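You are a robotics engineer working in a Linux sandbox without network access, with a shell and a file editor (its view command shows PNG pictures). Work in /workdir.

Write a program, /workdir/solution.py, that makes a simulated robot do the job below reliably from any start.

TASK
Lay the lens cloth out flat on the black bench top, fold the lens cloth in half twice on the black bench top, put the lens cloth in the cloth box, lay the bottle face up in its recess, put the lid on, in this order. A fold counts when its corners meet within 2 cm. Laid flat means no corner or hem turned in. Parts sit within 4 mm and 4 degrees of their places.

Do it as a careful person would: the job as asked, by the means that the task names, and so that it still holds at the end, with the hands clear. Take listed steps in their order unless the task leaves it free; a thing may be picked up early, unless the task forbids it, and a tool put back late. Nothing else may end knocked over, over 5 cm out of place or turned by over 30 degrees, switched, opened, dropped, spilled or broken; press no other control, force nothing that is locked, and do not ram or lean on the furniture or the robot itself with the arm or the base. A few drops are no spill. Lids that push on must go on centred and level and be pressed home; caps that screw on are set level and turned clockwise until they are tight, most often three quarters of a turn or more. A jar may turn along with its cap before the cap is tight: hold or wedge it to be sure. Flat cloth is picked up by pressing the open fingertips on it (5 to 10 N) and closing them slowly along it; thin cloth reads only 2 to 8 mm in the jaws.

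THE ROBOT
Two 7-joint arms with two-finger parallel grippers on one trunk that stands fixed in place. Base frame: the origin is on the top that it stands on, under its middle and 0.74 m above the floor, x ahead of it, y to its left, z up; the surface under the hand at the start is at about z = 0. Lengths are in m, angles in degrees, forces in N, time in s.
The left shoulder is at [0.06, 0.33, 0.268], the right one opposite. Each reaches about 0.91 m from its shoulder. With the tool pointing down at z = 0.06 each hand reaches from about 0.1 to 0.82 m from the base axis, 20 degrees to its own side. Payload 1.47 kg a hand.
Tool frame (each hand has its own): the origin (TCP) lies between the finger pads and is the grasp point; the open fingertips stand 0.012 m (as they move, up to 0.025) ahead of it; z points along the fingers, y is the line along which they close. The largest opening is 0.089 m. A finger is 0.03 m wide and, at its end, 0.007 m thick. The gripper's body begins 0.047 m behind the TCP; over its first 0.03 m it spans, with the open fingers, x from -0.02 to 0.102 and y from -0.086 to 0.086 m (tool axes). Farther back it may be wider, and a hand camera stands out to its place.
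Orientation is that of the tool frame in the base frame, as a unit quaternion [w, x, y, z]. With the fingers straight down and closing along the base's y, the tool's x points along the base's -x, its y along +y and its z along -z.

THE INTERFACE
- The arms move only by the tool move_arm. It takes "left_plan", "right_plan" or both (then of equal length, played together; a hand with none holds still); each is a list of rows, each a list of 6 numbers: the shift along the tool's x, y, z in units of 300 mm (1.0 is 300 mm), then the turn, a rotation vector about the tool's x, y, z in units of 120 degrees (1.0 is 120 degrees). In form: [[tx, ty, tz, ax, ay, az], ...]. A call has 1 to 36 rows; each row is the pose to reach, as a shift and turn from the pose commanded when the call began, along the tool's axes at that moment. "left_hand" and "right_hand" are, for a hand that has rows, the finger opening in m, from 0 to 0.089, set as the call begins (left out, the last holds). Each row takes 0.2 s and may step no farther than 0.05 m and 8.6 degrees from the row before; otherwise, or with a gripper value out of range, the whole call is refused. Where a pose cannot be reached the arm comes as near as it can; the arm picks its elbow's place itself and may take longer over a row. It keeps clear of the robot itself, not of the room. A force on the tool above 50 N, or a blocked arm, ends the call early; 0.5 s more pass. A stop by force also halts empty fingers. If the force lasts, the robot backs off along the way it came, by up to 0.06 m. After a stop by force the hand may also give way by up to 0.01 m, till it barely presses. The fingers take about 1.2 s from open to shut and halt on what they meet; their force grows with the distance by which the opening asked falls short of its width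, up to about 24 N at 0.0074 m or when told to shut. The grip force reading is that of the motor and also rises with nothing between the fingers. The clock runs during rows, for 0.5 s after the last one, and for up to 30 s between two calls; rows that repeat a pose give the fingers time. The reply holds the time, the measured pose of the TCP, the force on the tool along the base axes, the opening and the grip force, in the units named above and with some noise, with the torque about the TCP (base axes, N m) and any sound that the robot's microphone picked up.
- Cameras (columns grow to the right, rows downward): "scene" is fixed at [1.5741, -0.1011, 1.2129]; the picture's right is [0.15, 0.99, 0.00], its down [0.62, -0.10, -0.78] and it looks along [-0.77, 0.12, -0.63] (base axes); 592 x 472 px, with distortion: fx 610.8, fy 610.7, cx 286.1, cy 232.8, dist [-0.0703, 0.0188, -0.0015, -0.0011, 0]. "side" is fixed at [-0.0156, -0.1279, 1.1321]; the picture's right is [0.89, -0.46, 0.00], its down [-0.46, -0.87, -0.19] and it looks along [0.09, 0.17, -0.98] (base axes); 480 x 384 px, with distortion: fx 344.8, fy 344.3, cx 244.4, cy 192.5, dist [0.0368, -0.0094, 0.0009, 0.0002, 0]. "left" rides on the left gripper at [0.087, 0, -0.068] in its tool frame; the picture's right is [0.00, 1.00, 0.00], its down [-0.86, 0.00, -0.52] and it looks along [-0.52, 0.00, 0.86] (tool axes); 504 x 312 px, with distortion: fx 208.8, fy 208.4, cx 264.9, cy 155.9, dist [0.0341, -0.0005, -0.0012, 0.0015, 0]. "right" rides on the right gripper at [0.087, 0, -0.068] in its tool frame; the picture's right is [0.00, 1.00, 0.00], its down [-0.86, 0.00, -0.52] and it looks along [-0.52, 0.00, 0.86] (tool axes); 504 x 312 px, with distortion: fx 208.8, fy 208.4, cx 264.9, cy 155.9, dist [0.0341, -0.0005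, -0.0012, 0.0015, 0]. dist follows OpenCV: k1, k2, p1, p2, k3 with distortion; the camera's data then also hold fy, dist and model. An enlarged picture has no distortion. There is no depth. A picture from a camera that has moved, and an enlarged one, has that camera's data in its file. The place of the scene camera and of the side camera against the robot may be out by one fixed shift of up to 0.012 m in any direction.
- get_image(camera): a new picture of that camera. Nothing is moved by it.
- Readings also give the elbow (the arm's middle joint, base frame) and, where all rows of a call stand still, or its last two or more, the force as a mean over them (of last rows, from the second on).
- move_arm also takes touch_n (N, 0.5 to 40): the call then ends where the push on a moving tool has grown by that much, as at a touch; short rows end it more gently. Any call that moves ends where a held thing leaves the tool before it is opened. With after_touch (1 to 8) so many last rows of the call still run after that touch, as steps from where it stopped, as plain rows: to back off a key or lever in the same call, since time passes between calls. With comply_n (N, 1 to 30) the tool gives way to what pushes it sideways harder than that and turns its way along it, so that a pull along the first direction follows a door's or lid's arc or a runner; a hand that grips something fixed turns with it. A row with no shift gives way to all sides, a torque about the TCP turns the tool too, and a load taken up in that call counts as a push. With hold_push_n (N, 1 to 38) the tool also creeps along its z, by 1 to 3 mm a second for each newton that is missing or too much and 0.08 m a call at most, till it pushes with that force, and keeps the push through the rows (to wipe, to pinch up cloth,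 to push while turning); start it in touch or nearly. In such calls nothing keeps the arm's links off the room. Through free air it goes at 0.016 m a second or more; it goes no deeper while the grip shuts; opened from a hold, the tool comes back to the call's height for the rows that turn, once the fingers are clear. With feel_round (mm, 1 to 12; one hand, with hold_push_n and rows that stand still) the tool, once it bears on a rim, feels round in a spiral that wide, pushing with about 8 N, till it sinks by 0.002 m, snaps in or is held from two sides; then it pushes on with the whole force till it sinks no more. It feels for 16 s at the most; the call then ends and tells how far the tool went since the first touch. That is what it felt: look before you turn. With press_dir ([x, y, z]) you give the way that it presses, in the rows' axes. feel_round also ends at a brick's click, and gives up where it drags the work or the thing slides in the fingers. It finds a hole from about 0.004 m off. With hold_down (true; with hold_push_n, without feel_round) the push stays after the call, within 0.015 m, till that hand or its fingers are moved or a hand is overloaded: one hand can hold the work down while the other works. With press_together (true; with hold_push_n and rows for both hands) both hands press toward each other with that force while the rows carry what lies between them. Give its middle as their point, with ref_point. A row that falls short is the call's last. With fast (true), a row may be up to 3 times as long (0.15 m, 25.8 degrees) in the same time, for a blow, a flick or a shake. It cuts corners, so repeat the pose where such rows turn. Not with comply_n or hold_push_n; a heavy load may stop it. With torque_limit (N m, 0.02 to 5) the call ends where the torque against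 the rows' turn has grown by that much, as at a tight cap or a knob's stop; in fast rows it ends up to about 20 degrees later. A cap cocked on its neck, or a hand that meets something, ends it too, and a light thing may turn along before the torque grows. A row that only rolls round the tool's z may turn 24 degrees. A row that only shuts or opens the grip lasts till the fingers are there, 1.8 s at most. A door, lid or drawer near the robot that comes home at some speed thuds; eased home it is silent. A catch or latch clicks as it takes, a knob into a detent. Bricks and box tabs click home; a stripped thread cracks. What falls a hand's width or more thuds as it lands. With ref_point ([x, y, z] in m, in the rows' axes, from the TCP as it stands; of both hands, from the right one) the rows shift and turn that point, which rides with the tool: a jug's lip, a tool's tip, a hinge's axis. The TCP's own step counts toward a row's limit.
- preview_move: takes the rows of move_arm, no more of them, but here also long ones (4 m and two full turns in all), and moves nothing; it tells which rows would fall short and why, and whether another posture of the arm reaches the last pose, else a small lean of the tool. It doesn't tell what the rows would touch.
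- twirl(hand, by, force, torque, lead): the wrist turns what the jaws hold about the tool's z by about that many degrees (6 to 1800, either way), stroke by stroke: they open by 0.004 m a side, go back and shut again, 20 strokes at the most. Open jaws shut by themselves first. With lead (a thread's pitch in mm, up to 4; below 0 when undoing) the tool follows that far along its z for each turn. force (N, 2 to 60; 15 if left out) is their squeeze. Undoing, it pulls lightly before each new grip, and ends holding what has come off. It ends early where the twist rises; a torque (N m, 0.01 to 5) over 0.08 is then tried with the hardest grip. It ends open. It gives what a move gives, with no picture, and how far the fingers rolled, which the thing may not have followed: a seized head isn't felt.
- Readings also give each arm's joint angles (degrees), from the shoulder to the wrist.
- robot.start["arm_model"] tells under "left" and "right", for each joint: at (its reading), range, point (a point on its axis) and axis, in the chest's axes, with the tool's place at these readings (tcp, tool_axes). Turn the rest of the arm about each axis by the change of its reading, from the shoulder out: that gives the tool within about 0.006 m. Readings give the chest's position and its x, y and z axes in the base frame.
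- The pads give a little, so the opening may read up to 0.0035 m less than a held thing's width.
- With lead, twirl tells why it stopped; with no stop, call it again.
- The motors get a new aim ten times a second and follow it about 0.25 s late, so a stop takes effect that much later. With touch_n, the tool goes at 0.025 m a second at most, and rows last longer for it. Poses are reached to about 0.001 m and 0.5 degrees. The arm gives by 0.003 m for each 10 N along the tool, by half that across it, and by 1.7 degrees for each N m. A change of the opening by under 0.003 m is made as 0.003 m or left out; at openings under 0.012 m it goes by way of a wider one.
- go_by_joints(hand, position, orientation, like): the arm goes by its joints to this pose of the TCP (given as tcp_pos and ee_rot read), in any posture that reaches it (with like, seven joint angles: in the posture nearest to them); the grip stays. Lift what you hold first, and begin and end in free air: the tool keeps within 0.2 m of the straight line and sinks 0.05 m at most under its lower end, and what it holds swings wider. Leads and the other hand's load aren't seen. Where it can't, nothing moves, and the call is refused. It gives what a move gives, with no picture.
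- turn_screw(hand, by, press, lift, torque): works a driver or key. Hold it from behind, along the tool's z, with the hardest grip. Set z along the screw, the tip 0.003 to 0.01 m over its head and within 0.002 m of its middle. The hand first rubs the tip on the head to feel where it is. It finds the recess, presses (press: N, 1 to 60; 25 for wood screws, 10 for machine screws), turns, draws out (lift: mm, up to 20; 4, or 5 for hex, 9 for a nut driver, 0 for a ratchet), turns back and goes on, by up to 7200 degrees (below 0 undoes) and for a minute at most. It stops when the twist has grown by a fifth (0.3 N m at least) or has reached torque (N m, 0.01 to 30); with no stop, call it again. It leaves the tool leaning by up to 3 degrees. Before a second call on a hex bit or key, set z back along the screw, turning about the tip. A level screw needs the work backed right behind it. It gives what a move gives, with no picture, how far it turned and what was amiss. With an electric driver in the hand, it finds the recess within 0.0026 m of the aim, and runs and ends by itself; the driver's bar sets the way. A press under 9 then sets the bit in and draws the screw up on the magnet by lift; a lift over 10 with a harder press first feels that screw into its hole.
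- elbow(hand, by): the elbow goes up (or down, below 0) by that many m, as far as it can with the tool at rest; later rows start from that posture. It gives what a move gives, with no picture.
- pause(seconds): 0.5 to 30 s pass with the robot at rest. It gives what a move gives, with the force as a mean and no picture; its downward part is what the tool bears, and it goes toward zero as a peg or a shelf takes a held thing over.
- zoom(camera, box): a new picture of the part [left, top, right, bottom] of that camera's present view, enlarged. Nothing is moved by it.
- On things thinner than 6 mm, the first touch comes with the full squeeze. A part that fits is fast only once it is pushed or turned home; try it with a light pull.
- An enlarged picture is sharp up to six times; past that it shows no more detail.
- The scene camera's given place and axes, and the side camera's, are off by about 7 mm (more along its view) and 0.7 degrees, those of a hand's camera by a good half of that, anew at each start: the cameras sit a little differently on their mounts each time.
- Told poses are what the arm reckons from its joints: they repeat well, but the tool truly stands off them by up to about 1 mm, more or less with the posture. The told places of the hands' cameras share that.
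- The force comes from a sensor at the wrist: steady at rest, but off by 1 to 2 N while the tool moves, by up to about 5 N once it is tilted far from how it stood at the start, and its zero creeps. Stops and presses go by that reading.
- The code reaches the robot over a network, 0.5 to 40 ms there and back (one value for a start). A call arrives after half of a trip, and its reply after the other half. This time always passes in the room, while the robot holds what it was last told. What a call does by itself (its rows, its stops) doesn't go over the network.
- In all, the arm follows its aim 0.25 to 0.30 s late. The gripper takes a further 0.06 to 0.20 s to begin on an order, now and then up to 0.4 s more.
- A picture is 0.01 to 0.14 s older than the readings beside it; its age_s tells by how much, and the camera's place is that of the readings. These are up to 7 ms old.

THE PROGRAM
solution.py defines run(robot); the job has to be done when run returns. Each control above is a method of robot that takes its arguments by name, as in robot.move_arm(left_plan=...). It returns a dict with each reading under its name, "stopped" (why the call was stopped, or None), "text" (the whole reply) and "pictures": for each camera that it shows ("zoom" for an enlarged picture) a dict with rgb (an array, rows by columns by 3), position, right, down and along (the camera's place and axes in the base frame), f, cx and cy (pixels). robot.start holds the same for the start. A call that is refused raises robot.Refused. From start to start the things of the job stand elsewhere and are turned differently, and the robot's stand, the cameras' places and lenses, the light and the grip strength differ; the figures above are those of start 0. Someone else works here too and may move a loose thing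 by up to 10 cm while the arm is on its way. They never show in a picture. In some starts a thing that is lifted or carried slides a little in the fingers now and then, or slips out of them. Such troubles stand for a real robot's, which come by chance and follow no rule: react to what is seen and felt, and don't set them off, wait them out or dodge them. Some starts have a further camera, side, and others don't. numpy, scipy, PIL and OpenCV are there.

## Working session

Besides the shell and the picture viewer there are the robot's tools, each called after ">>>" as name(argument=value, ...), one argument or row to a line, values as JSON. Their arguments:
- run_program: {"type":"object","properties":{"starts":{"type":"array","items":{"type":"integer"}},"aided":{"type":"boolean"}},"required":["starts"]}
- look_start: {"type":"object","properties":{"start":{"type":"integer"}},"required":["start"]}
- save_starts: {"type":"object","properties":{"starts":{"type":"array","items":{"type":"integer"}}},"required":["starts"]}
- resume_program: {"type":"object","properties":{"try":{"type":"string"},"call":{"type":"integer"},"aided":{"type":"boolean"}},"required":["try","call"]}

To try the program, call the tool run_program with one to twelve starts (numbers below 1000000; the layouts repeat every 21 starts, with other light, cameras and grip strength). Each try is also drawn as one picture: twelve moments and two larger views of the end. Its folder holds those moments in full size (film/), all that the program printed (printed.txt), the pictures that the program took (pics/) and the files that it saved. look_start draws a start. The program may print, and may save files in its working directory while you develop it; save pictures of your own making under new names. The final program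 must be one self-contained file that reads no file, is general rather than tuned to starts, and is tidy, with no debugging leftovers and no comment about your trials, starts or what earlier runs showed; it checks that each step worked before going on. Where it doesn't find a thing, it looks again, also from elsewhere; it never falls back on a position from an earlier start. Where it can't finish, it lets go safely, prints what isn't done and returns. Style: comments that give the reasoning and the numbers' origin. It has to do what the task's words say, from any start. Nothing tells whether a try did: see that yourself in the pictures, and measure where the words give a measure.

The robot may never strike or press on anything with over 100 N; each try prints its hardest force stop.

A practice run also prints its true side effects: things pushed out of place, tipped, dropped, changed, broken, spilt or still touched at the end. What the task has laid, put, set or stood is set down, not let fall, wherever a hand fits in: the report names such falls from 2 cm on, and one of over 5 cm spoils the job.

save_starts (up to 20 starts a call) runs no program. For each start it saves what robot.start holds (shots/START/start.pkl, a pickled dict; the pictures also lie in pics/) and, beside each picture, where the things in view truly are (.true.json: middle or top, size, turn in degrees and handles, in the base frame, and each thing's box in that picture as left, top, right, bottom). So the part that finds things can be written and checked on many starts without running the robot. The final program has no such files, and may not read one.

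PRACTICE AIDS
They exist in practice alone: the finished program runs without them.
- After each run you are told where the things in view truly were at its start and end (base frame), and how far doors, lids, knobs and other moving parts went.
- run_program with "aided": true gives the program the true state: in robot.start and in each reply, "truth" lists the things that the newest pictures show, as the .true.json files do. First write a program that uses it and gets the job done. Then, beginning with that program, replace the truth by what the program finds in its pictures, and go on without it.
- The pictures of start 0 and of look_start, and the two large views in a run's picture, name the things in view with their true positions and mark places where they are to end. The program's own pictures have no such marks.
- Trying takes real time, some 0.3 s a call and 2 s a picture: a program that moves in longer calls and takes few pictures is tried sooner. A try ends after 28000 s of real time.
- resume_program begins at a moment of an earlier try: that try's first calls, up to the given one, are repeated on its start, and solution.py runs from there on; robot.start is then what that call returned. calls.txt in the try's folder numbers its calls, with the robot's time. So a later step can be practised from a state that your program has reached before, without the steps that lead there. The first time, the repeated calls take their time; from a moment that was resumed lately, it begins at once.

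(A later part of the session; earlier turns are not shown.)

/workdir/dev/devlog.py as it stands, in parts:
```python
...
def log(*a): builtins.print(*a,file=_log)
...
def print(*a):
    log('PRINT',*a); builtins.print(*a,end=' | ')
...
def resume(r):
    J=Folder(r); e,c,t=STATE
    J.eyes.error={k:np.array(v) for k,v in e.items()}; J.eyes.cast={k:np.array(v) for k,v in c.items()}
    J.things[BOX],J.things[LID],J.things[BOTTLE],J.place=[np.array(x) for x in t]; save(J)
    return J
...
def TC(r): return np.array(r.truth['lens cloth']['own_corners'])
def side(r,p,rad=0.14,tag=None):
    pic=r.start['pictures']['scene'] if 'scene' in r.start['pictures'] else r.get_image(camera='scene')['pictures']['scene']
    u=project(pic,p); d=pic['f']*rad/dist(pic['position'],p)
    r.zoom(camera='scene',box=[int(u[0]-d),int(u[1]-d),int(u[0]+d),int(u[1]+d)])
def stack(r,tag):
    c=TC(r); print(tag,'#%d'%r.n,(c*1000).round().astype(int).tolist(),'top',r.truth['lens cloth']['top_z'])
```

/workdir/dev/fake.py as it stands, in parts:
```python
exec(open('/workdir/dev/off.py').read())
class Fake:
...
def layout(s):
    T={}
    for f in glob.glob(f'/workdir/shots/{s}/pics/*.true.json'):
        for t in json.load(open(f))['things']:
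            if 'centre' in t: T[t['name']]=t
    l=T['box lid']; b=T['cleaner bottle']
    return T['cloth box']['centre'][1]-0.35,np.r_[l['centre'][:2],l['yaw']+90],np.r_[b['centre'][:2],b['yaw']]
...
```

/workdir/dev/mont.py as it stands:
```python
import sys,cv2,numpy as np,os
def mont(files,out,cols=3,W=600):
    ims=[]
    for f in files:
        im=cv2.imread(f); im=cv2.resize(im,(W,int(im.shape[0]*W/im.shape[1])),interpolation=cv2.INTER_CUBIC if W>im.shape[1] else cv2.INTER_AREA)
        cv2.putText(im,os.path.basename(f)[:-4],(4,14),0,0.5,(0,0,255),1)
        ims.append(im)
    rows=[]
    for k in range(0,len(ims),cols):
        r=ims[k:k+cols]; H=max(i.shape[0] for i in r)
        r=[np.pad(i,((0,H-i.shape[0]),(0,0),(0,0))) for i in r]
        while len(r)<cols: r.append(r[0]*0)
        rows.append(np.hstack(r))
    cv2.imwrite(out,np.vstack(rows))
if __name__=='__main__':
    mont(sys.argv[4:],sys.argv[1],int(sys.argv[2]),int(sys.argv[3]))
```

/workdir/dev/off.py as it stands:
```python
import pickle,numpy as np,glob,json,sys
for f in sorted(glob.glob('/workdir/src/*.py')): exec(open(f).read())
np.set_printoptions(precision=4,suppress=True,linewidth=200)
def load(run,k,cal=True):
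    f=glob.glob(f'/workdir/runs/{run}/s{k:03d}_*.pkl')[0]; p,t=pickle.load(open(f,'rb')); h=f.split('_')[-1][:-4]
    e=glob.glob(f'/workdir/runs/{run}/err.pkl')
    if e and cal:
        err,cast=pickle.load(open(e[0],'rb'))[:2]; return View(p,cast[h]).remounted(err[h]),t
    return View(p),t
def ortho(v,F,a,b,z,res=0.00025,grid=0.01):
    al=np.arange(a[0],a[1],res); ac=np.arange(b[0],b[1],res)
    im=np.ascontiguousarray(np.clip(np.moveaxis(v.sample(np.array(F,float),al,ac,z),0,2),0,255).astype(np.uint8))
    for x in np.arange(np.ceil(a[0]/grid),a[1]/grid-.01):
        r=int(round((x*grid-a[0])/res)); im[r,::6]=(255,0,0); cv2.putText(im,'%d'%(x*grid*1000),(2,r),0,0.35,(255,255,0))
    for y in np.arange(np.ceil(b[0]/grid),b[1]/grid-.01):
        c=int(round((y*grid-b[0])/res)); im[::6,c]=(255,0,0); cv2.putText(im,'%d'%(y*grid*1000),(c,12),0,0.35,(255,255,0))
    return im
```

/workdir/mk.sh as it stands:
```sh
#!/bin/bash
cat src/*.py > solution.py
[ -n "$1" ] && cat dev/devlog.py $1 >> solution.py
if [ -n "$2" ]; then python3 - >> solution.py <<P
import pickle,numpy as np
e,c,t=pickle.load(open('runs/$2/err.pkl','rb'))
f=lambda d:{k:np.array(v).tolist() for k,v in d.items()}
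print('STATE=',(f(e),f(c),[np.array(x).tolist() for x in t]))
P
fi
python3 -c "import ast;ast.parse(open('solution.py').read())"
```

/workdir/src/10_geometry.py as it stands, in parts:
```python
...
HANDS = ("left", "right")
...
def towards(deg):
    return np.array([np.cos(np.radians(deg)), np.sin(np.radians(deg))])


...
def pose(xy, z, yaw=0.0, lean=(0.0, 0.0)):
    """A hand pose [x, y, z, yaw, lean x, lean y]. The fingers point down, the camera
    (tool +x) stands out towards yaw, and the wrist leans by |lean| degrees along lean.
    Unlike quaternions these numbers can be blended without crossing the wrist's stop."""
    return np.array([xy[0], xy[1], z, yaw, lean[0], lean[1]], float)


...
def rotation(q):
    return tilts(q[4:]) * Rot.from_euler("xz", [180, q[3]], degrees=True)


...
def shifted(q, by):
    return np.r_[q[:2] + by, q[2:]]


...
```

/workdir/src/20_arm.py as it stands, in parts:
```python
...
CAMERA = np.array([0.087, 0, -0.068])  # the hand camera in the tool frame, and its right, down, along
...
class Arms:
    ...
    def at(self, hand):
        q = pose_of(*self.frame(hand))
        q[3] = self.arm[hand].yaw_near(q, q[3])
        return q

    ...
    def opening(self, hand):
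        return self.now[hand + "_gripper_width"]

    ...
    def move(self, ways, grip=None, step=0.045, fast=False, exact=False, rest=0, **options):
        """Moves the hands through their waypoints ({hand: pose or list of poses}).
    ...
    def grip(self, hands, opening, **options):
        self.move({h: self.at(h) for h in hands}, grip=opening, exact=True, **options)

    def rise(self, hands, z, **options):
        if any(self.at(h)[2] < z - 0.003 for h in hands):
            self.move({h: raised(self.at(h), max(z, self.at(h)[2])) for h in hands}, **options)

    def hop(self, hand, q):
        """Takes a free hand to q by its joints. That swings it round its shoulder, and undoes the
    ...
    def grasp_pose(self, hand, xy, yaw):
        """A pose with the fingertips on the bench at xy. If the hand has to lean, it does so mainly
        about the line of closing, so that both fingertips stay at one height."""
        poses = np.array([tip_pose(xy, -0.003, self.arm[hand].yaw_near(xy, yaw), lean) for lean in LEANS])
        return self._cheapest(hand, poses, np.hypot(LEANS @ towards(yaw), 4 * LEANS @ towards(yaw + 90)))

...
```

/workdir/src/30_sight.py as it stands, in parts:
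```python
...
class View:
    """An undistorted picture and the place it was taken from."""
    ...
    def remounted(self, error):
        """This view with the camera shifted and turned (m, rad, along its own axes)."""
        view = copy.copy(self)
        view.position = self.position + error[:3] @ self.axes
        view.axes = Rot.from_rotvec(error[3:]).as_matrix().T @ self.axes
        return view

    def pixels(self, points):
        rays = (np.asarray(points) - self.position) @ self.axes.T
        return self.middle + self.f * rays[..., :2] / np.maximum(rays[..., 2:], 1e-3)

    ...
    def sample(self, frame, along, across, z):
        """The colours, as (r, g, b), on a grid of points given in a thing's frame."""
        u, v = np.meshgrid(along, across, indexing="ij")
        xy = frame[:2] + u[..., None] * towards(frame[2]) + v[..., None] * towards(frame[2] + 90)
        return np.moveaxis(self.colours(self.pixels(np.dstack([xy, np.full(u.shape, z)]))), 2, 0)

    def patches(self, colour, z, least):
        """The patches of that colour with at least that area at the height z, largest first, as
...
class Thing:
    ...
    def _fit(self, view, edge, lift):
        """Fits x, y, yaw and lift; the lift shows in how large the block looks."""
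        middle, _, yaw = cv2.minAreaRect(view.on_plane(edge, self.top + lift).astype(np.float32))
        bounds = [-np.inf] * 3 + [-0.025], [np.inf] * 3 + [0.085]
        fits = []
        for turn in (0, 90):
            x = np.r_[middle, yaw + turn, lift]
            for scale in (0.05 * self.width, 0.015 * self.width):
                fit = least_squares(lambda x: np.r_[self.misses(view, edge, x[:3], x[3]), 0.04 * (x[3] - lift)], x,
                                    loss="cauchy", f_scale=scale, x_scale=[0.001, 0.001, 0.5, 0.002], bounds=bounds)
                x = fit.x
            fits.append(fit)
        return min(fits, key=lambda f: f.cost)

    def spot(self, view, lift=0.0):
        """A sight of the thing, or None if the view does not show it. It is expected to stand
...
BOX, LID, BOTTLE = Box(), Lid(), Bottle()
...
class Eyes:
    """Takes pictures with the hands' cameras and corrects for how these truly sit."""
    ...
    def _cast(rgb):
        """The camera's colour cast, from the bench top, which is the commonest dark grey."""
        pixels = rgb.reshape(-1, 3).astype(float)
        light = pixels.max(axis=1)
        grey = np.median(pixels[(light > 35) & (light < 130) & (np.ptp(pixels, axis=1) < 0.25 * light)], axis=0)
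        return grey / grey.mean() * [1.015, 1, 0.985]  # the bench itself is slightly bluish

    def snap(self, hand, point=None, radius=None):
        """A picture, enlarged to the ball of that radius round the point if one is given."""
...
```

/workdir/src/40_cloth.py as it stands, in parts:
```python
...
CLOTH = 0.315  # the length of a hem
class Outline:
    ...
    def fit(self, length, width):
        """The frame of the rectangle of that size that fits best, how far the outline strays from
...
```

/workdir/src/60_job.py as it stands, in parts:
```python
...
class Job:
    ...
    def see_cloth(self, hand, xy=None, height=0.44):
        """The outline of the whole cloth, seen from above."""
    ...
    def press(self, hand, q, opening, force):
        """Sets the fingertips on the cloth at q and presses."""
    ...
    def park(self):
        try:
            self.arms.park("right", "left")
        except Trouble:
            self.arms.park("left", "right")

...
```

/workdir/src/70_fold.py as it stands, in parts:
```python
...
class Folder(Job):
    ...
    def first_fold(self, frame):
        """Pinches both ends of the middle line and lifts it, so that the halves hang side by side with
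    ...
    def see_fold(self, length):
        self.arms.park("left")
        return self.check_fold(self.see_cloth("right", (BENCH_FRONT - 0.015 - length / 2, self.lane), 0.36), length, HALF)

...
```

View /tmp/a.png

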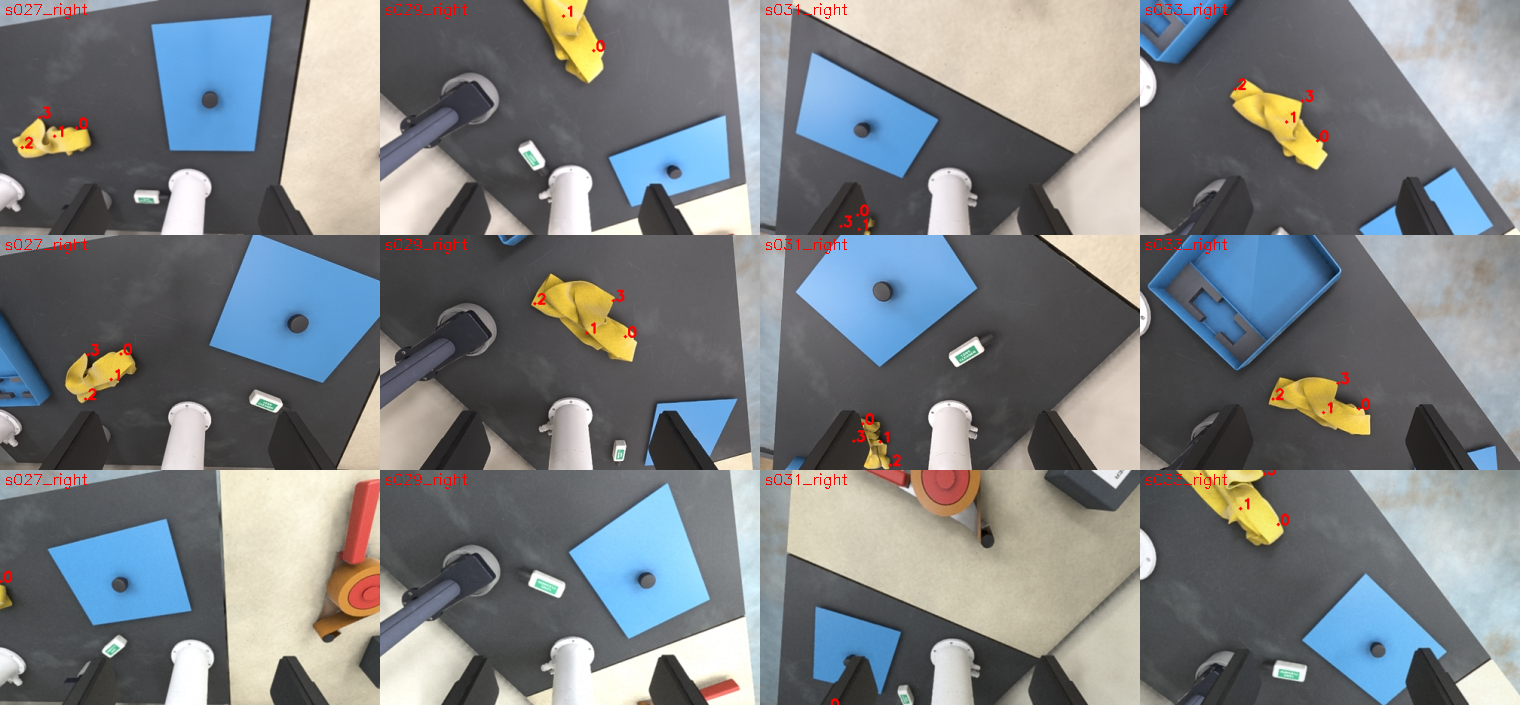

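```bash
cd /workdir; cat > dev/t21.py <<'E'
exec(open('/workdir/dev/off.py').read())
for run,ks in (('052_start23',(27,29)),('052_start39',(27,29,31)),('052_start25',(27,29,33))):
  for k in ks:
    p,t=pickle.load(open(f'/workdir/runs/{run}/s{k:03d}_right.pkl','rb'))
    v=View(p,Eyes._cast(p['rgb'])); b=t['cleaner bottle']; F=np.r_[b['centre'][:2],b['yaw']]
    P=v.patches(is_green,0.028,0.0001)
    print(run,k,p['rgb'].shape,round(p['f']),[(round(a/0.0011,2),len(e)) for a,e,_ in P], BOTTLE.spot(v) is not None)
    for a,e,tr in P[:1]:
        f=BOTTLE._fit(v,e,0.); print('   ',f.x,F,np.mean(np.abs(f.fun) < 0.04 * 0.022 + 0.002))
        z=0.028+f.x[3]; rim=v.sample(f.x[:3], [-0.031, 0.031], [-0.006, 0.006], z); print('   rim',rim[0].ravel(),v.sample(f.x[:3], [-0.022, 0.022], [-0.009, 0.009], z)[0].ravel(), v.sample(f.x[:3],[0.],[0.],z).ravel())
E
python3 dev/t21.py; python3 -c "
exec(open('dev/fake.py').read())
for s in range(21): print(s,*layout(s))"
```

```text
052_start23 27 (313, 504, 3) 254 [(0.77, 45)] False
    [ 0.0878 -0.2212 88.0481  0.0641] [  0.023  -0.206 -93.   ] 0.9347826086956522
   rim [247.5098 233.4038  73.4984  76.7943] [154.847  137.6381 246.5031 161.7233] [142.3871 200.1752 169.6452]
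052_start23 29 (313, 504, 3) 252 [(0.92, 53)] True
    [ 0.0158 -0.1962 86.3914 -0.0015] [  0.023  -0.206 -93.   ] 0.6851851851851852
   rim [250.8627 251.1939 252.3465 252.629 ] [148.7369 166.5634 140.5795 168.1759] [154.0086 226.4104 190.7484]
052_start39 27 (313, 504, 3) 253 [(0.95, 58)] False
    [ 0.1741 -0.5264 62.5059  0.0565] [   0.119   -0.55  -118.   ] 0.8983050847457628
   rim [ 71.6059  67.2927 247.5085 247.8503] [241.2814 218.0399 108.1481 172.4252] [135.4549 195.569  169.13  ]
052_start39 29 (313, 504, 3) 252 [(0.85, 38)] False
    [ 0.1408 -0.4736 61.8093  0.0493] [   0.119   -0.55  -118.   ] 0.9487179487179487
   rim [100.1195  98.0954 247.015  242.6083] [204.3528 223.6297 208.8035 144.1101] [163.7555 222.0056 197.1348]
052_start39 31 (313, 504, 3) 252 [(0.99, 67)] False
    [ 0.1461 -0.5599 62.1078  0.0526] [   0.119   -0.55  -118.   ] 0.8823529411764706
   rim [248.6651 248.6648 112.6349 118.407 ] [ 95.0194 187.4364 245.815  233.944 ] [122.9555 194.7653 161.8363]
052_start25 27 (313, 504, 3) 254 [(0.9, 38)] False
    [  0.1689  -0.154  125.7004   0.07  ] [  0.11   -0.093 126.   ] 0.8461538461538461
   rim [255.2154 256.7803  65.9921  69.6746] [152.3658 206.4278 236.0686 201.4467] [151.9176 217.3559 187.516 ]
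052_start25 29 (313, 504, 3) 252 [(0.94, 72)] False
    [  0.137   -0.0938 126.2732   0.0559] [  0.11   -0.093 126.   ] 0.8767123287671232
   rim [146.5626 134.7218 258.4045 257.0624] [257.3853 243.8256 134.5031 215.5263] [159.2479 237.1141 203.4283]
052_start25 33 (313, 504, 3) 243 [(0.96, 69)] False
    [  0.1475  -0.0875 126.5337   0.0579] [  0.11   -0.093 126.   ] 0.9
   rim [248.8305 247.5753  98.3587  96.3285] [134.8798 174.8146 245.6364 210.7173] [159.529  220.9048 196.2473]
0 0.13 [  0.348  -0.169 255.   ] [ 0.095 -0.173 38.   ]
1 0.030000000000000027 [  0.333  -0.354 -71.   ] [   0.036   -0.148 -133.   ]
2 0.030000000000000027 [  0.331  -0.409 177.   ] [  0.023  -0.206 -93.   ]
3 -0.16999999999999998 [  0.371  -0.488 -82.   ] [  0.108  -0.567 136.   ]
4 0.18000000000000005 [  0.317  -0.198 -84.   ] [  0.11   -0.093 126.   ]
5 0.030000000000000027 [  0.344  -0.381 -78.   ] [   0.127   -0.17  -157.   ]
6 0.18000000000000005 [  0.375  -0.141 269.   ] [  0.152  -0.027 -43.   ]
7 -0.16999999999999998 [  0.346  -0.543 108.   ] [  0.08   -0.568 -36.   ]
8 0.030000000000000027 [ 0.296 -0.289 91.   ] [  0.031  -0.193 150.   ]
9 -0.06999999999999995 [  0.367  -0.333 103.   ] [  0.175  -0.522 -88.   ]
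10 -0.16999999999999998 [ 0.288 -0.511 90.   ] [ -0.013  -0.487 101.   ]
11 0.08000000000000002 [  0.372  -0.255 267.   ] [  0.2    -0.237 -91.   ]
12 0.13 [  0.352  -0.137 -86.   ] [  0.118  -0.164 -64.   ]
13 -0.06999999999999995 [  0.381  -0.435 100.   ] [  0.163  -0.485 -74.   ]
14 0.030000000000000027 [  0.343  -0.341 -88.   ] [  0.072  -0.174 -77.   ]
15 -0.16999999999999998 [ 0.298 -0.513 94.   ] [ 0.08  -0.563 59.   ]
16 0.030000000000000027 [  0.335  -0.243 266.   ] [   0.132   -0.2   -172.   ]
17 0.13 [  0.287  -0.149 -83.   ] [ 0.002 -0.137 74.   ]
18 -0.16999999999999998 [  0.33   -0.578 246.   ] [   0.119   -0.55  -118.   ]
19 0.030000000000000027 [  0.282  -0.42  180.   ] [   0.076   -0.133 -148.   ]
20 -0.16999999999999998 [  0.331  -0.604 200.   ] [  0.051  -0.566 157.   ]
```

```bash
cd /workdir; cat > dev/t22.py <<'E'
exec(open('/workdir/dev/off.py').read())
import os
for d in sorted(glob.glob('/workdir/runs/0[2-5]*_start*')):
  if not os.path.exists(d+'/err.pkl'): continue
  err,cast=pickle.load(open(d+'/err.pkl','rb'))[:2]
  if not isinstance(cast,dict): continue
  for f in sorted(glob.glob(d+'/s*_[lr]*.pkl')):
    p,t=pickle.load(open(f,'rb')); b=t.get('cleaner bottle'); h=f.split('_')[-1][:-4]
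    if not b or not 0.22<p['position'][2]<0.26: continue
    v=View(p,cast[h]).remounted(err[h]); u=v.pixels(np.array(b['centre']))
    if np.abs(u-np.array(p['rgb'].shape[1::-1])/2).max()>80: continue
    s=BOTTLE.spot(v); F=np.r_[b['centre'][:2],b['yaw']]
    print(f[14:],p['rgb'].shape[:2],round(p['f']),None if s is None else ((s.frame-F)*[1000,1000,1]).round(1),None if s is None else round((s.lift-b['centre'][2]+0.014)*1000,1))
E
python3 dev/t22.py
```

```text
Traceback (most recent call last):
  File "/workdir/dev/t22.py", line 5, in <module>
    err,cast=pickle.load(open(d+'/err.pkl','rb'))[:2]
             ~~~~~~~~~~~~~~~~~~~~~~~~~~~~~~~~~~~~^^^^
KeyError: slice(None, 2, None)
```

```bash
cd /workdir; sed -i "s/  err,cast=pickle.load(open(d+'\/err.pkl','rb'))\[:2\]/  E=pickle.load(open(d+'\/err.pkl','rb'))\n  if isinstance(E,dict): continue\n  err,cast=E[:2]/" dev/t22.py; python3 dev/t22.py
```

```text
022_start0/s050_right.pkl (313, 504) 502 [-0.6  2.   0.3] 1.1
022_start17/s051_right.pkl (313, 504) 514 [-0.4 -1.5  0.7] 1.9
022_start2/s051_right.pkl (313, 504) 506 [ 0.  -0.4 -0.2] 0.7
023_start1/s032_right.pkl (313, 504) 432 [-1.1  1.   0.2] 0.7
023_start20/s033_right.pkl (313, 504) 459 [ 0.1  3.1 -0.2] 0.5
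023_start3/s033_right.pkl (313, 504) 459 [-3.2  1.  -0.4] 0.5
023_start5/s030_right.pkl (313, 504) 429 [-1.9 -2.3 -0.2] 1.5
024_start1/s032_right.pkl (313, 504) 438 [-0.9  0.7  0.1] 0.7
024_start2/s029_right.pkl (313, 504) 427 [ 0.  -0.7 -0.2] -0.1
024_start20/s032_right.pkl (313, 504) 459 [ 0.1  1.5 -0. ] 1.1
024_start20/s034_right.pkl (313, 504) 456 [0.5 1.3 0. ] 0.8
024_start3/s032_right.pkl (313, 504) 459 [-3.5  1.4 -0.4] 0.4
024_start5/s030_right.pkl (313, 504) 427 [-1.7 -2.4 -0.2] 1.3
029_start0/s030_right.pkl (313, 504) 438 [-1.   1.8  0.4] 1.2
029_start13/s029_right.pkl (313, 504) 427 [-0.  -0.3  0.1] 0.7
029_start16/s030_right.pkl (313, 504) 424 [-1.7 -0.9 -0.1] -0.0
029_start16/s032_right.pkl (313, 504) 427 [-1.8 -1.2 -0.2] 0.1
029_start18/s029_right.pkl (313, 504) 459 [-0.4 -2.   0.2] 0.3
029_start3/s032_right.pkl (313, 504) 459 [-3.   1.1 -0.4] 0.6
029_start6/s031_right.pkl (313, 504) 432 [ 1.5 -1.2 -0.1] 0.7
029_start6/s033_right.pkl (313, 504) 429 [ 1.7 -0.9 -0.1] 1.0
047_start2/s006_right.pkl (313, 504) 427 [ 0.2 -0.5 -0.1] 0.3
048_start2/s006_right.pkl (313, 504) 427 [ 0.1 -0.6 -0.1] 0.2
048_start2/s021_left.pkl (313, 504) 429 [-0.4 -1.3 -0.4] -1.9
048_start2/s039_left.pkl (313, 504) 444 [-0.1 -1.5 -0.3] -0.8
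052_start21/s031_right.pkl (313, 504) 429 [ 0.2 -1.8  0.2] 0.5
052_start24/s033_right.pkl (313, 504) 444 [-2.8  2.4 -0.5] -1.6
052_start25/s045_left.pkl (313, 504) 432 [-0.1  2.6 -0.4] 0.7
052_start25/s048_right.pkl (313, 504) 459 [-0.3  1.7  0. ] 0.1
052_start25/s061_right.pkl (313, 504) 427 [-0.3  2.   0.2] 0.3
052_start25/s063_right.pkl (313, 504) 429 [-0.2  1.7  0.3] 0.6
052_start25/s065_right.pkl (313, 504) 429 [-0.3  1.6  0.3] 0.5
052_start26/s031_right.pkl (313, 504) 421 [-1.2  1.4 -0.5] 0.3
052_start26/s033_right.pkl (313, 504) 427 [-1.2  1.4 -0.5] 0.1
052_start30/s031_right.pkl (313, 504) 462 [-0.2  0.7 -0.3] -2.3
052_start34/s033_right.pkl (313, 504) 416 [ 0.   0.1 -0. ] 0.2
```

```bash
cd /workdir; cat > dev/t23.py <<'E'
import re,sys,numpy as np,ast
for run in sys.argv[1:]:
    L=open(f'runs/{run}/log.txt').read().split('\n'); last=None
    print(run)
    for i,l in enumerate(L):
        if l.startswith('   cloth'): last=l
        if l.startswith('BEGIN') and l.split()[1] in('first_fold','second_fold','stow','pack_bottle') or l.startswith('PRINT end'):
            c=np.array(ast.literal_eval(last[9:last.index(']]')+2])); print('  ',l[:22].ljust(22),(c*1000).round().astype(int).tolist())
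E
python3 dev/t23.py 052_start{21,24,30,34,26}; python3 dev/mont.py /tmp/a.png 3 504 runs/052_start21/s{215,236,269}_right.png runs/052_start26/s{276,297,330}_right.png runs/052_start34/s{183,204,237}_right.png
```

```text
052_start21
   BEGIN first_fold 215   [[180, 192, 8], [185, -119, 1], [497, -122, 6], [484, 183, 16]]
   BEGIN second_fold 236  [[187, 18, 9], [194, 14, 2], [511, 9, 1], [494, 13, 19]]
   PRINT end [ 0.483 -0.0 [[478, 29, 1], [471, 29, 3], [315, 9, 194], [311, 15, 180]]
   BEGIN stow 269         [[480, 28, 1], [473, 29, 2], [483, 23, 2], [462, 25, 20]]
052_start24
   BEGIN first_fold 916   [[511, 22, 1], [491, -284, 11], [181, -280, 1], [201, 29, 9]]
   BEGIN second_fold 937  [[502, -12, 14], [496, -23, 1], [185, -19, 6], [192, -17, 13]]
   PRINT end [ 0.479 -0.0 [[314, -16, 187], [312, -29, 170], [475, 0, 11], [467, 2, 1]]
   BEGIN stow 970         [[469, 4, 19], [466, -5, 9], [479, -1, 8], [470, 3, 1]]
052_start30
   BEGIN first_fold 268   [[200, -173, 11], [511, -149, 1], [485, 161, 12], [176, 136, 1]]
   BEGIN second_fold 287  [[185, 12, 1], [501, 14, 2], [500, 18, 13], [188, 16, 3]]
   PRINT end [ 0.482 -0.0 [[473, 22, 16], [315, 11, 186], [314, 15, 185], [475, 21, 8]]
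   BEGIN stow 320         [[475, 23, 10], [477, 19, 11], [474, 24, 14], [475, 22, 8]]
052_start34
   BEGIN first_fold 183   [[503, -150, 6], [501, 149, 1], [191, 158, 6], [193, -157, 1]]
   BEGIN second_fold 204  [[502, 11, 1], [498, 14, 1], [188, 17, 8], [190, 15, 4]]
   PRINT end [ 0.491 -0.0 [[314, 6, 181], [313, 9, 181], [483, 29, 1], [481, 28, 3]]
   BEGIN stow 237         [[482, 20, 13], [475, 22, 11], [484, 29, 1], [482, 28, 3]]
052_start26
   BEGIN first_fold 276   [[502, 204, 1], [187, 205, 1], [187, -105, 6], [501, -104, 9]]
   BEGIN second_fold 297  [[502, 16, 1], [187, 15, 1], [188, 10, 1], [503, 0, 1]]
   PRINT end [ 0.479 -0.0 [[314, 17, 184], [477, 11, 8], [477, 9, 9], [315, 1, 188]]
   BEGIN stow 330         [[475, 15, 6], [478, 13, 5], [478, 9, 5], [483, -2, 5]]
```

View /tmp/a.png

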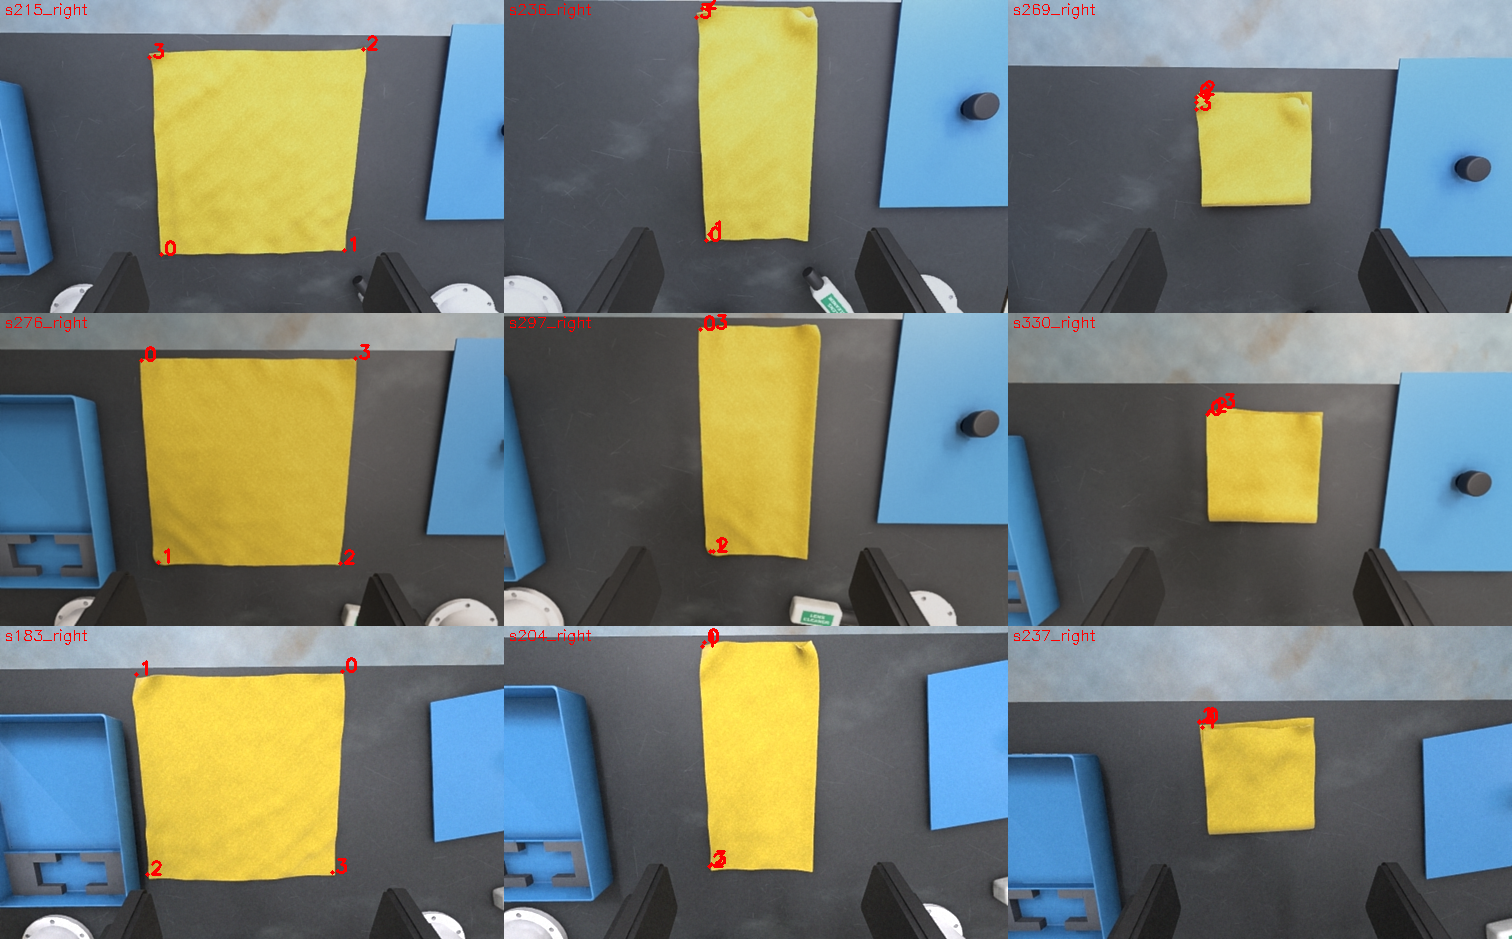

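```bash
cd /workdir; cat > dev/t24.py <<'E'
import re,sys,numpy as np,ast
for run in sys.argv[1:]:
    L=open(f'runs/{run}/log.txt').read().split('\n'); last=None; ev=[]
    print(run)
    for i,l in enumerate(L):
        if l.startswith('   cloth'): last=l
        if l.startswith('PRINT way'): print('     ',l)
        if "'hold_push_n': 5" in l and "_hand': 0.07" in l: ev.append('splay'+L[i+1][11:26])
        if l.startswith('STATE') and float(l.split()[2])>0.75:
            c=np.array(ast.literal_eval(last[9:last.index(']]')+2])); d=np.linalg.norm(c-np.roll(c,-1,0),axis=1)
            print('  ',l[5:].ljust(10),str((c*1000).round().astype(int).tolist()).replace(' ',''),(d*1000).round().astype(int),re.sub(' +',' ',' '.join(ev))); ev=[]
E
python3 dev/t24.py 052_start{21,30,34,26,24}
```

```text
052_start21
      PRINT way 1 -73
    186 0.98  [[184,196,7],[188,-115,1],[501,-118,6],[482,188,15]] [311 313 307 298] 
    215 0.98  [[180,192,8],[185,-119,1],[497,-122,6],[484,183,16]] [311 312 305 304] splay[ 0.21 -0.09 splay 0.47 0.165
052_start30
      PRINT way 1 -64
    185 0.95  [[190,130,5],[263,-163,2],[509,-172,14],[498,129,1]] [302 246 301 308] 
    195 0.92  [[176,126,4],[256,-162,2],[493,-174,14],[485,127,1]] [299 238 301 309] 
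      PRINT way -1 -89
    232 0.81  [[266,-179,11],[510,-173,-58],[533,132,-56],[265,121,1]] [254 306 274 300] 
    248 0.87  [[264,-171,11],[513,-148,-55],[541,154,-34],[246,141,1]] [259 304 297 313] splay 0.291 0.101 
    258 1.0   [[205,-170,12],[516,-151,1],[493,160,12],[183,134,1]] [312 312 311 305] 
    268 1.0   [[200,-173,11],[511,-149,1],[485,161,12],[176,136,1]] [312 311 310 310] 
052_start34
      PRINT way 1 -68
    136 0.97  [[509,-181,7],[482,104,1],[193,129,5],[201,-181,1]] [286 290 310 308] 
    165 0.98  [[537,-154,-5],[520,144,-11],[221,157,4],[225,-158,1]] [299 300 315 312] splay[ 0.222 -0.15 splay 0.48 0.106
    174 1.0   [[512,-151,6],[511,148,1],[200,157,6],[201,-157,1]] [299 311 314 311] 
    183 0.99  [[503,-150,6],[501,149,1],[191,158,6],[193,-157,1]] [299 310 315 310] 
052_start26
      PRINT way 1 -75
      PRINT way -1 8
    243 0.81  [[521,190,-65],[277,186,1],[272,-115,10],[543,-102,-58]] [253 301 280 293] 
    259 0.83  [[522,204,-58],[263,203,1],[265,-105,9],[545,-93,-52]] [266 308 287 298] splay 0.301 0.168 
    267 1.0   [[509,205,1],[195,204,1],[197,-105,6],[510,-103,9]] [314 309 313 308] 
    276 1.0   [[502,204,1],[187,205,1],[187,-105,6],[501,-104,9]] [315 310 314 308] 
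052_start24
      PRINT way -1 -97
    157 0.8   [[256,-269,13],[280,13,1],[523,12,-65],[551,-246,10]] [283 252 270 296] 
    173 0.91  [[242,-253,3],[252,48,2],[528,51,-35],[536,-258,-25]] [301 278 309 295] splay 0.296 0.009 
    183 0.99  [[198,-255,3],[211,45,1],[514,51,1],[506,-256,7]] [300 303 307 308] 
    193 0.98  [[192,-255,3],[203,45,1],[506,52,1],[499,-256,7]] [300 303 308 307] 
    209 0.94  [[162,-224,6],[188,60,1],[475,73,1],[470,-236,7]] [285 287 309 308] splay 0.214 0.026
      PRINT way -1 30
      PRINT way 1 60
      PRINT way -1 -85
    512 0.81  [[273,15,6],[535,-7,-21],[487,-310,1],[260,-204,1]] [264 308 251 219] 
    522 0.84  [[235,14,13],[500,-12,11],[430,-311,1],[201,-199,1]] [266 307 255 216] 
      PRINT way -1 -3
    557 0.87  [[259,11,9],[514,16,10],[502,-291,1],[234,-245,1]] [255 307 272 257] 
    567 0.88  [[225,11,9],[479,16,11],[466,-289,1],[201,-245,4]] [254 305 269 257] 
      PRINT way -1 -92
    602 0.87  [[247,-279,1],[273,24,5],[522,17,-59],[534,-276,-35]] [304 257 294 289] 
    618 0.93  [[239,-250,1],[243,54,6],[526,66,-29],[545,-234,-9]] [304 285 301 307] splay 0.288 0.008 
    628 0.99  [[202,-253,1],[203,54,5],[508,67,1],[508,-230,15]] [307 305 297 307] 
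    638 0.99  [[194,-254,1],[194,53,5],[499,67,1],[500,-230,15]] [307 305 297 307] 
    654 0.99  [[194,-254,1],[194,52,5],[499,67,1],[501,-238,10]] [306 305 305 308] splay[ 0.476 -0.215 
      PRINT way 1 0
    694 1.0   [[192,-292,1],[196,14,10],[499,25,1],[496,-276,5]] [306 303 301 304] 
    723 1.0   [[181,-280,1],[180,34,8],[490,34,1],[479,-264,5]] [314 310 298 298] splay 0.215 -0.002 splay[ 0.474 -0.26 
    738 0.99  [[181,-280,1],[180,34,8],[490,34,1],[477,-264,9]] [314 310 298 297] splay[ 0.462 -0.247 
      PRINT way -1 -90
    778 0.84  [[515,-278,-57],[271,-268,6],[266,35,1],[536,27,-56]] [252 303 276 306] 
    793 0.9   [[520,-317,-32],[247,-293,3],[257,9,1],[535,-11,-45]] [276 302 282 307] splay[ 0.288 -0.24
    803 0.99  [[505,-317,1],[199,-296,5],[208,8,1],[518,-10,8]] [307 304 311 307] 
    813 0.99  [[498,-316,1],[194,-296,4],[199,8,1],[510,-10,8]] [305 304 312 306] 
    828 0.99  [[470,-346,1],[168,-321,11],[172,-21,1],[482,-36,8]] [303 300 310 310] splay[ 0.217 -0.28
      PRINT way -1 -92
    867 0.82  [[516,21,-67],[526,-285,-47],[264,-271,1],[286,27,12]] [307 267 299 243] 
    896 0.82  [[517,20,-67],[524,-287,-44],[256,-278,1],[278,30,8]] [308 272 309 251] splay 0.302 0.009 splay[ 0.288 -0.24
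    906 1.0   [[519,23,1],[499,-283,11],[189,-280,1],[209,30,9]] [307 310 311 310] 
    916 1.0   [[511,22,1],[491,-284,11],[181,-280,1],[201,29,9]] [307 310 310 310] 
```

```bash
cd /workdir; python3 - <<'E'
p='src/30_sight.py'; s=open(p).read()
s=s.replace('''        """Fits x, y, yaw and lift; the lift shows in how large the block looks."""
''','''        """Fits x, y, yaw and lift; the lift shows in how large the block looks, if it fills enough pixels."""
        held = 0.04 if np.ptp(edge, axis=0).max() > 70 else 2.0
''').replace("0.04 * (x[3] - lift)], x,","held * (x[3] - lift)], x,")
open(p,'w').write(s)
E
python3 dev/t21.py | grep 052; cat > dev/c1.py <<'E'
def main(r):
    J=resume(r); A=J.arms; E=J.eyes; h='left'; A.park('right')
    def look(tag):
        c=TC(r)[3] if 'lens cloth' in r.truth else np.array([0.484,0.183,0])
        E.look(h,c[:2],0.17,0.06,45); stack(r,tag); return TC(r)[3][:2]
    c=look('start'); inw=-135
    xy=c+0.008*towards(inw)
    J.press(h,A.grasp_pose(h,xy,inw+90),0.0,15); A.grip([h],0.0,rest=15,hold_push_n=15); A.rise([h],0.1)
    c=look('press tip')
    xy=c+0.025*towards(inw)
    J.press(h,A.grasp_pose(h,xy,inw+90),0.0,15); A.grip([h],0.0,rest=15,hold_push_n=15); A.rise([h],0.1)
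    c=look('press 25')
    # ironing with the other hand holding
    J.press('right',A.grasp_pose('right',c+0.2*towards(inw),0),0.05,10)
    xy=c+0.06*towards(inw)
    J.press(h,A.grasp_pose(h,xy,inw+90),0.0,3); A.move({h:shifted(A.at(h),-0.075*towards(inw))},step=0.006,exact=True,hold_push_n=3); A.rise([h],0.1)
    A.rise(['right'],0.1); A.park('right')
    c=look('iron')
E
./mk.sh dev/c1.py 052_start21
```

```text
052_start23 27 (313, 504, 3) 254 [(0.77, 45)] False
052_start23 29 (313, 504, 3) 252 [(0.92, 53)] True
052_start39 27 (313, 504, 3) 253 [(0.95, 58)] False
052_start39 29 (313, 504, 3) 252 [(0.85, 38)] False
052_start39 31 (313, 504, 3) 252 [(0.99, 67)] True
052_start25 27 (313, 504, 3) 254 [(0.9, 38)] False
052_start25 29 (313, 504, 3) 252 [(0.94, 72)] True
052_start25 33 (313, 504, 3) 243 [(0.96, 69)] False
```

>>> resume_program(
  try="052_start21",
  call=215,
  aided=true,
)

```text
start 21: the program ran to its end; ended at 413 s after 24 calls; force stops 0; side effects: none; picture: runs/053_start21/film.png
truly, at the start (base frame, m): lens cloth middle [0.198, 0.12, 0.018], its own corners [[0.213, 0.042, 0.001], [0.172, 0.126, 0.001], [0.149, 0.259, 0.001], [0.158, 0.145, 0.028]], 19% lying open; black bench top top [0.165, 0.13, 0.0], turned 90.0 degrees; cloth box top [0.343, 0.48, 0.004], turned 90.0 degrees; cleaner bottle middle [0.095, -0.173, 0.014], turned 38.0 degrees; box lid middle [0.348, -0.169, 0.019], turned 165.0 degrees; cloth box middle [0.305, 0.48, 0.025], turned 90.0 degrees
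truly, at the end (base frame, m): lens cloth middle [0.337, 0.034, 0.002], its own corners [[0.18, 0.192, 0.008], [0.185, -0.119, 0.001], [0.497, -0.122, 0.006], [0.484, 0.184, 0.016]], 98% lying open; black bench top top [0.165, 0.13, 0.0], turned 90.0 degrees; cloth box top [0.343, 0.482, 0.004], turned 90.0 degrees; cleaner bottle middle [0.095, -0.173, 0.014], turned 38.0 degrees; box lid middle [0.385, -0.347, 0.019], turned 91.0 degrees; cloth box middle [0.305, 0.481, 0.025], turned 90.0 degrees; red tape gun middle [0.302, -0.743, 0.029], turned -175.0 degrees
start #6 [[180, 192, 8], [185, -119, 1], [497, -122, 6], [484, 183, 16]] top 0.016 | press tip #15 [[180, 192, 8], [185, -119, 1], [497, -122, 6], [485, 184, 16]] top 0.016 | press 25 #24 [[180, 192, 8], [185, -119, 1], [497, -122, 6], [484, 184, 16]] top 0.016 | EXC Trouble('the arms would meet')
```

```bash
cd /workdir; python3 dev/mont.py /tmp/a.png 3 504 runs/053_start21/s0*_left.png
```

```text
(no output)
```

View /tmp/a.png

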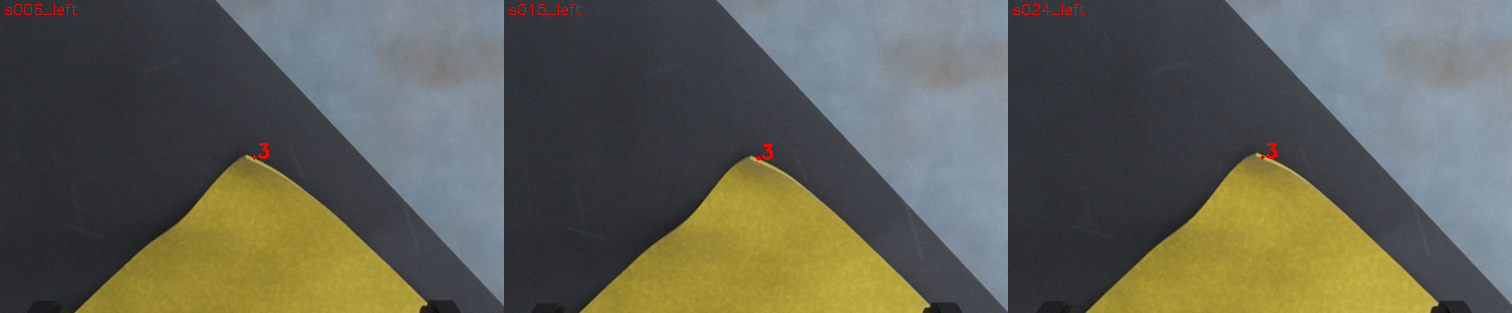

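```bash
cd /workdir; cat > dev/c2.py <<'E'
def main(r):
    J=resume(r); A=J.arms; E=J.eyes
    A.park('left'); f=J.see_cloth('right').fit(CLOTH,CLOTH)[0]; print(f)
    r0=A.rise
    def rise(h,z,**k):
        r0(h,z,**k)
        if z>0.18: A.grip(HANDS,0.,rest=5); side(r,np.array([0.35,0.03,0.1]),0.22); stack(r,'hang'); print(A.opening('left'),A.opening('right'))
    A.rise=rise
    J.first_fold(f+[0,0.004,0]); A.rise=r0
    J.see_fold(CLOTH); stack(r,'f1'); A.park('right')
    c=TC(r)
    for k in (3,0):
        for yaw,lean in ((-90,0),(90,0),(90,30)):
            q=pose(c[k][:2],0,yaw,(0,lean)); rot=rotation(q); ray=rot.apply([-np.sin(np.radians(25)),0,np.cos(np.radians(25))])
            q[:3]=np.r_[c[k][:2],0]-ray*0.17-rot.apply(CAMERA)
            try:
                A.hop('left',q); A.grip(['left'],0.089); E.snap('left',np.r_[c[k][:2],0],0.05)
            except Trouble as t: print(t)
E
./mk.sh dev/c2.py 052_start21
```

```text
(no output)
```

>>> resume_program(
  try="052_start21",
  call=215,
  aided=true,
)

```text
start 21: the program ran to its end; ended at 448 s after 52 calls; force stops 0; side effects: none; picture: runs/054_start21/film.png
truly, at the start (base frame, m): lens cloth middle [0.198, 0.12, 0.018], its own corners [[0.213, 0.042, 0.001], [0.172, 0.126, 0.001], [0.149, 0.259, 0.001], [0.158, 0.145, 0.028]], 19% lying open; black bench top top [0.165, 0.13, 0.0], turned 90.0 degrees; cloth box top [0.343, 0.48, 0.004], turned 90.0 degrees; cleaner bottle middle [0.095, -0.173, 0.014], turned 38.0 degrees; box lid middle [0.348, -0.169, 0.019], turned 165.0 degrees; cloth box middle [0.305, 0.48, 0.025], turned 90.0 degrees
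truly, at the end (base frame, m): lens cloth middle [0.351, -0.06, 0.003], its own corners [[0.19, 0.017, 0.009], [0.198, 0.014, 0.003], [0.515, 0.002, 0.001], [0.497, 0.014, 0.019]], 51% lying open; black bench top top [0.165, 0.13, 0.0], turned 90.0 degrees; cloth box top [0.343, 0.482, 0.004], turned 90.0 degrees; cleaner bottle middle [0.095, -0.173, 0.014], turned 38.0 degrees; box lid middle [0.385, -0.347, 0.019], turned 91.0 degrees; red tape gun middle [0.302, -0.743, 0.029], turned -175.0 degrees
[ 0.336  0.033 89.46 ] | hang #20 [[177, 53, 33], [187, 42, 32], [498, 19, 33], [481, 54, 34]] top 0.188 | 0.0027 0.0027 | fold [  0.346  -0.062 179.68 ] 0.0074 [0.002 0.002 0.001 0.001] [0.162 0.331] | f1 #28 [[190, 17, 9], [198, 14, 3], [515, 2, 1], [497, 14, 19]] top 0.019 |
```

```bash
cd /workdir; rm -f /tmp/a.png; for f in runs/054_start21/s0*.pkl; do python3 -c "
import pickle,cv2,sys
p,t=pickle.load(open('$f','rb')); cv2.imwrite('/tmp/'+'$f'.split('/')[-1][:-3]+'png',p['rgb'][:,:,::-1])"; done; python3 dev/mont.py /tmp/a.png 3 504 $(ls runs/054_start21/s0*.pkl | tail -n +2 | sed 's/.*\//\/tmp\//; s/pkl/png/')
```

```text
(no output)
```

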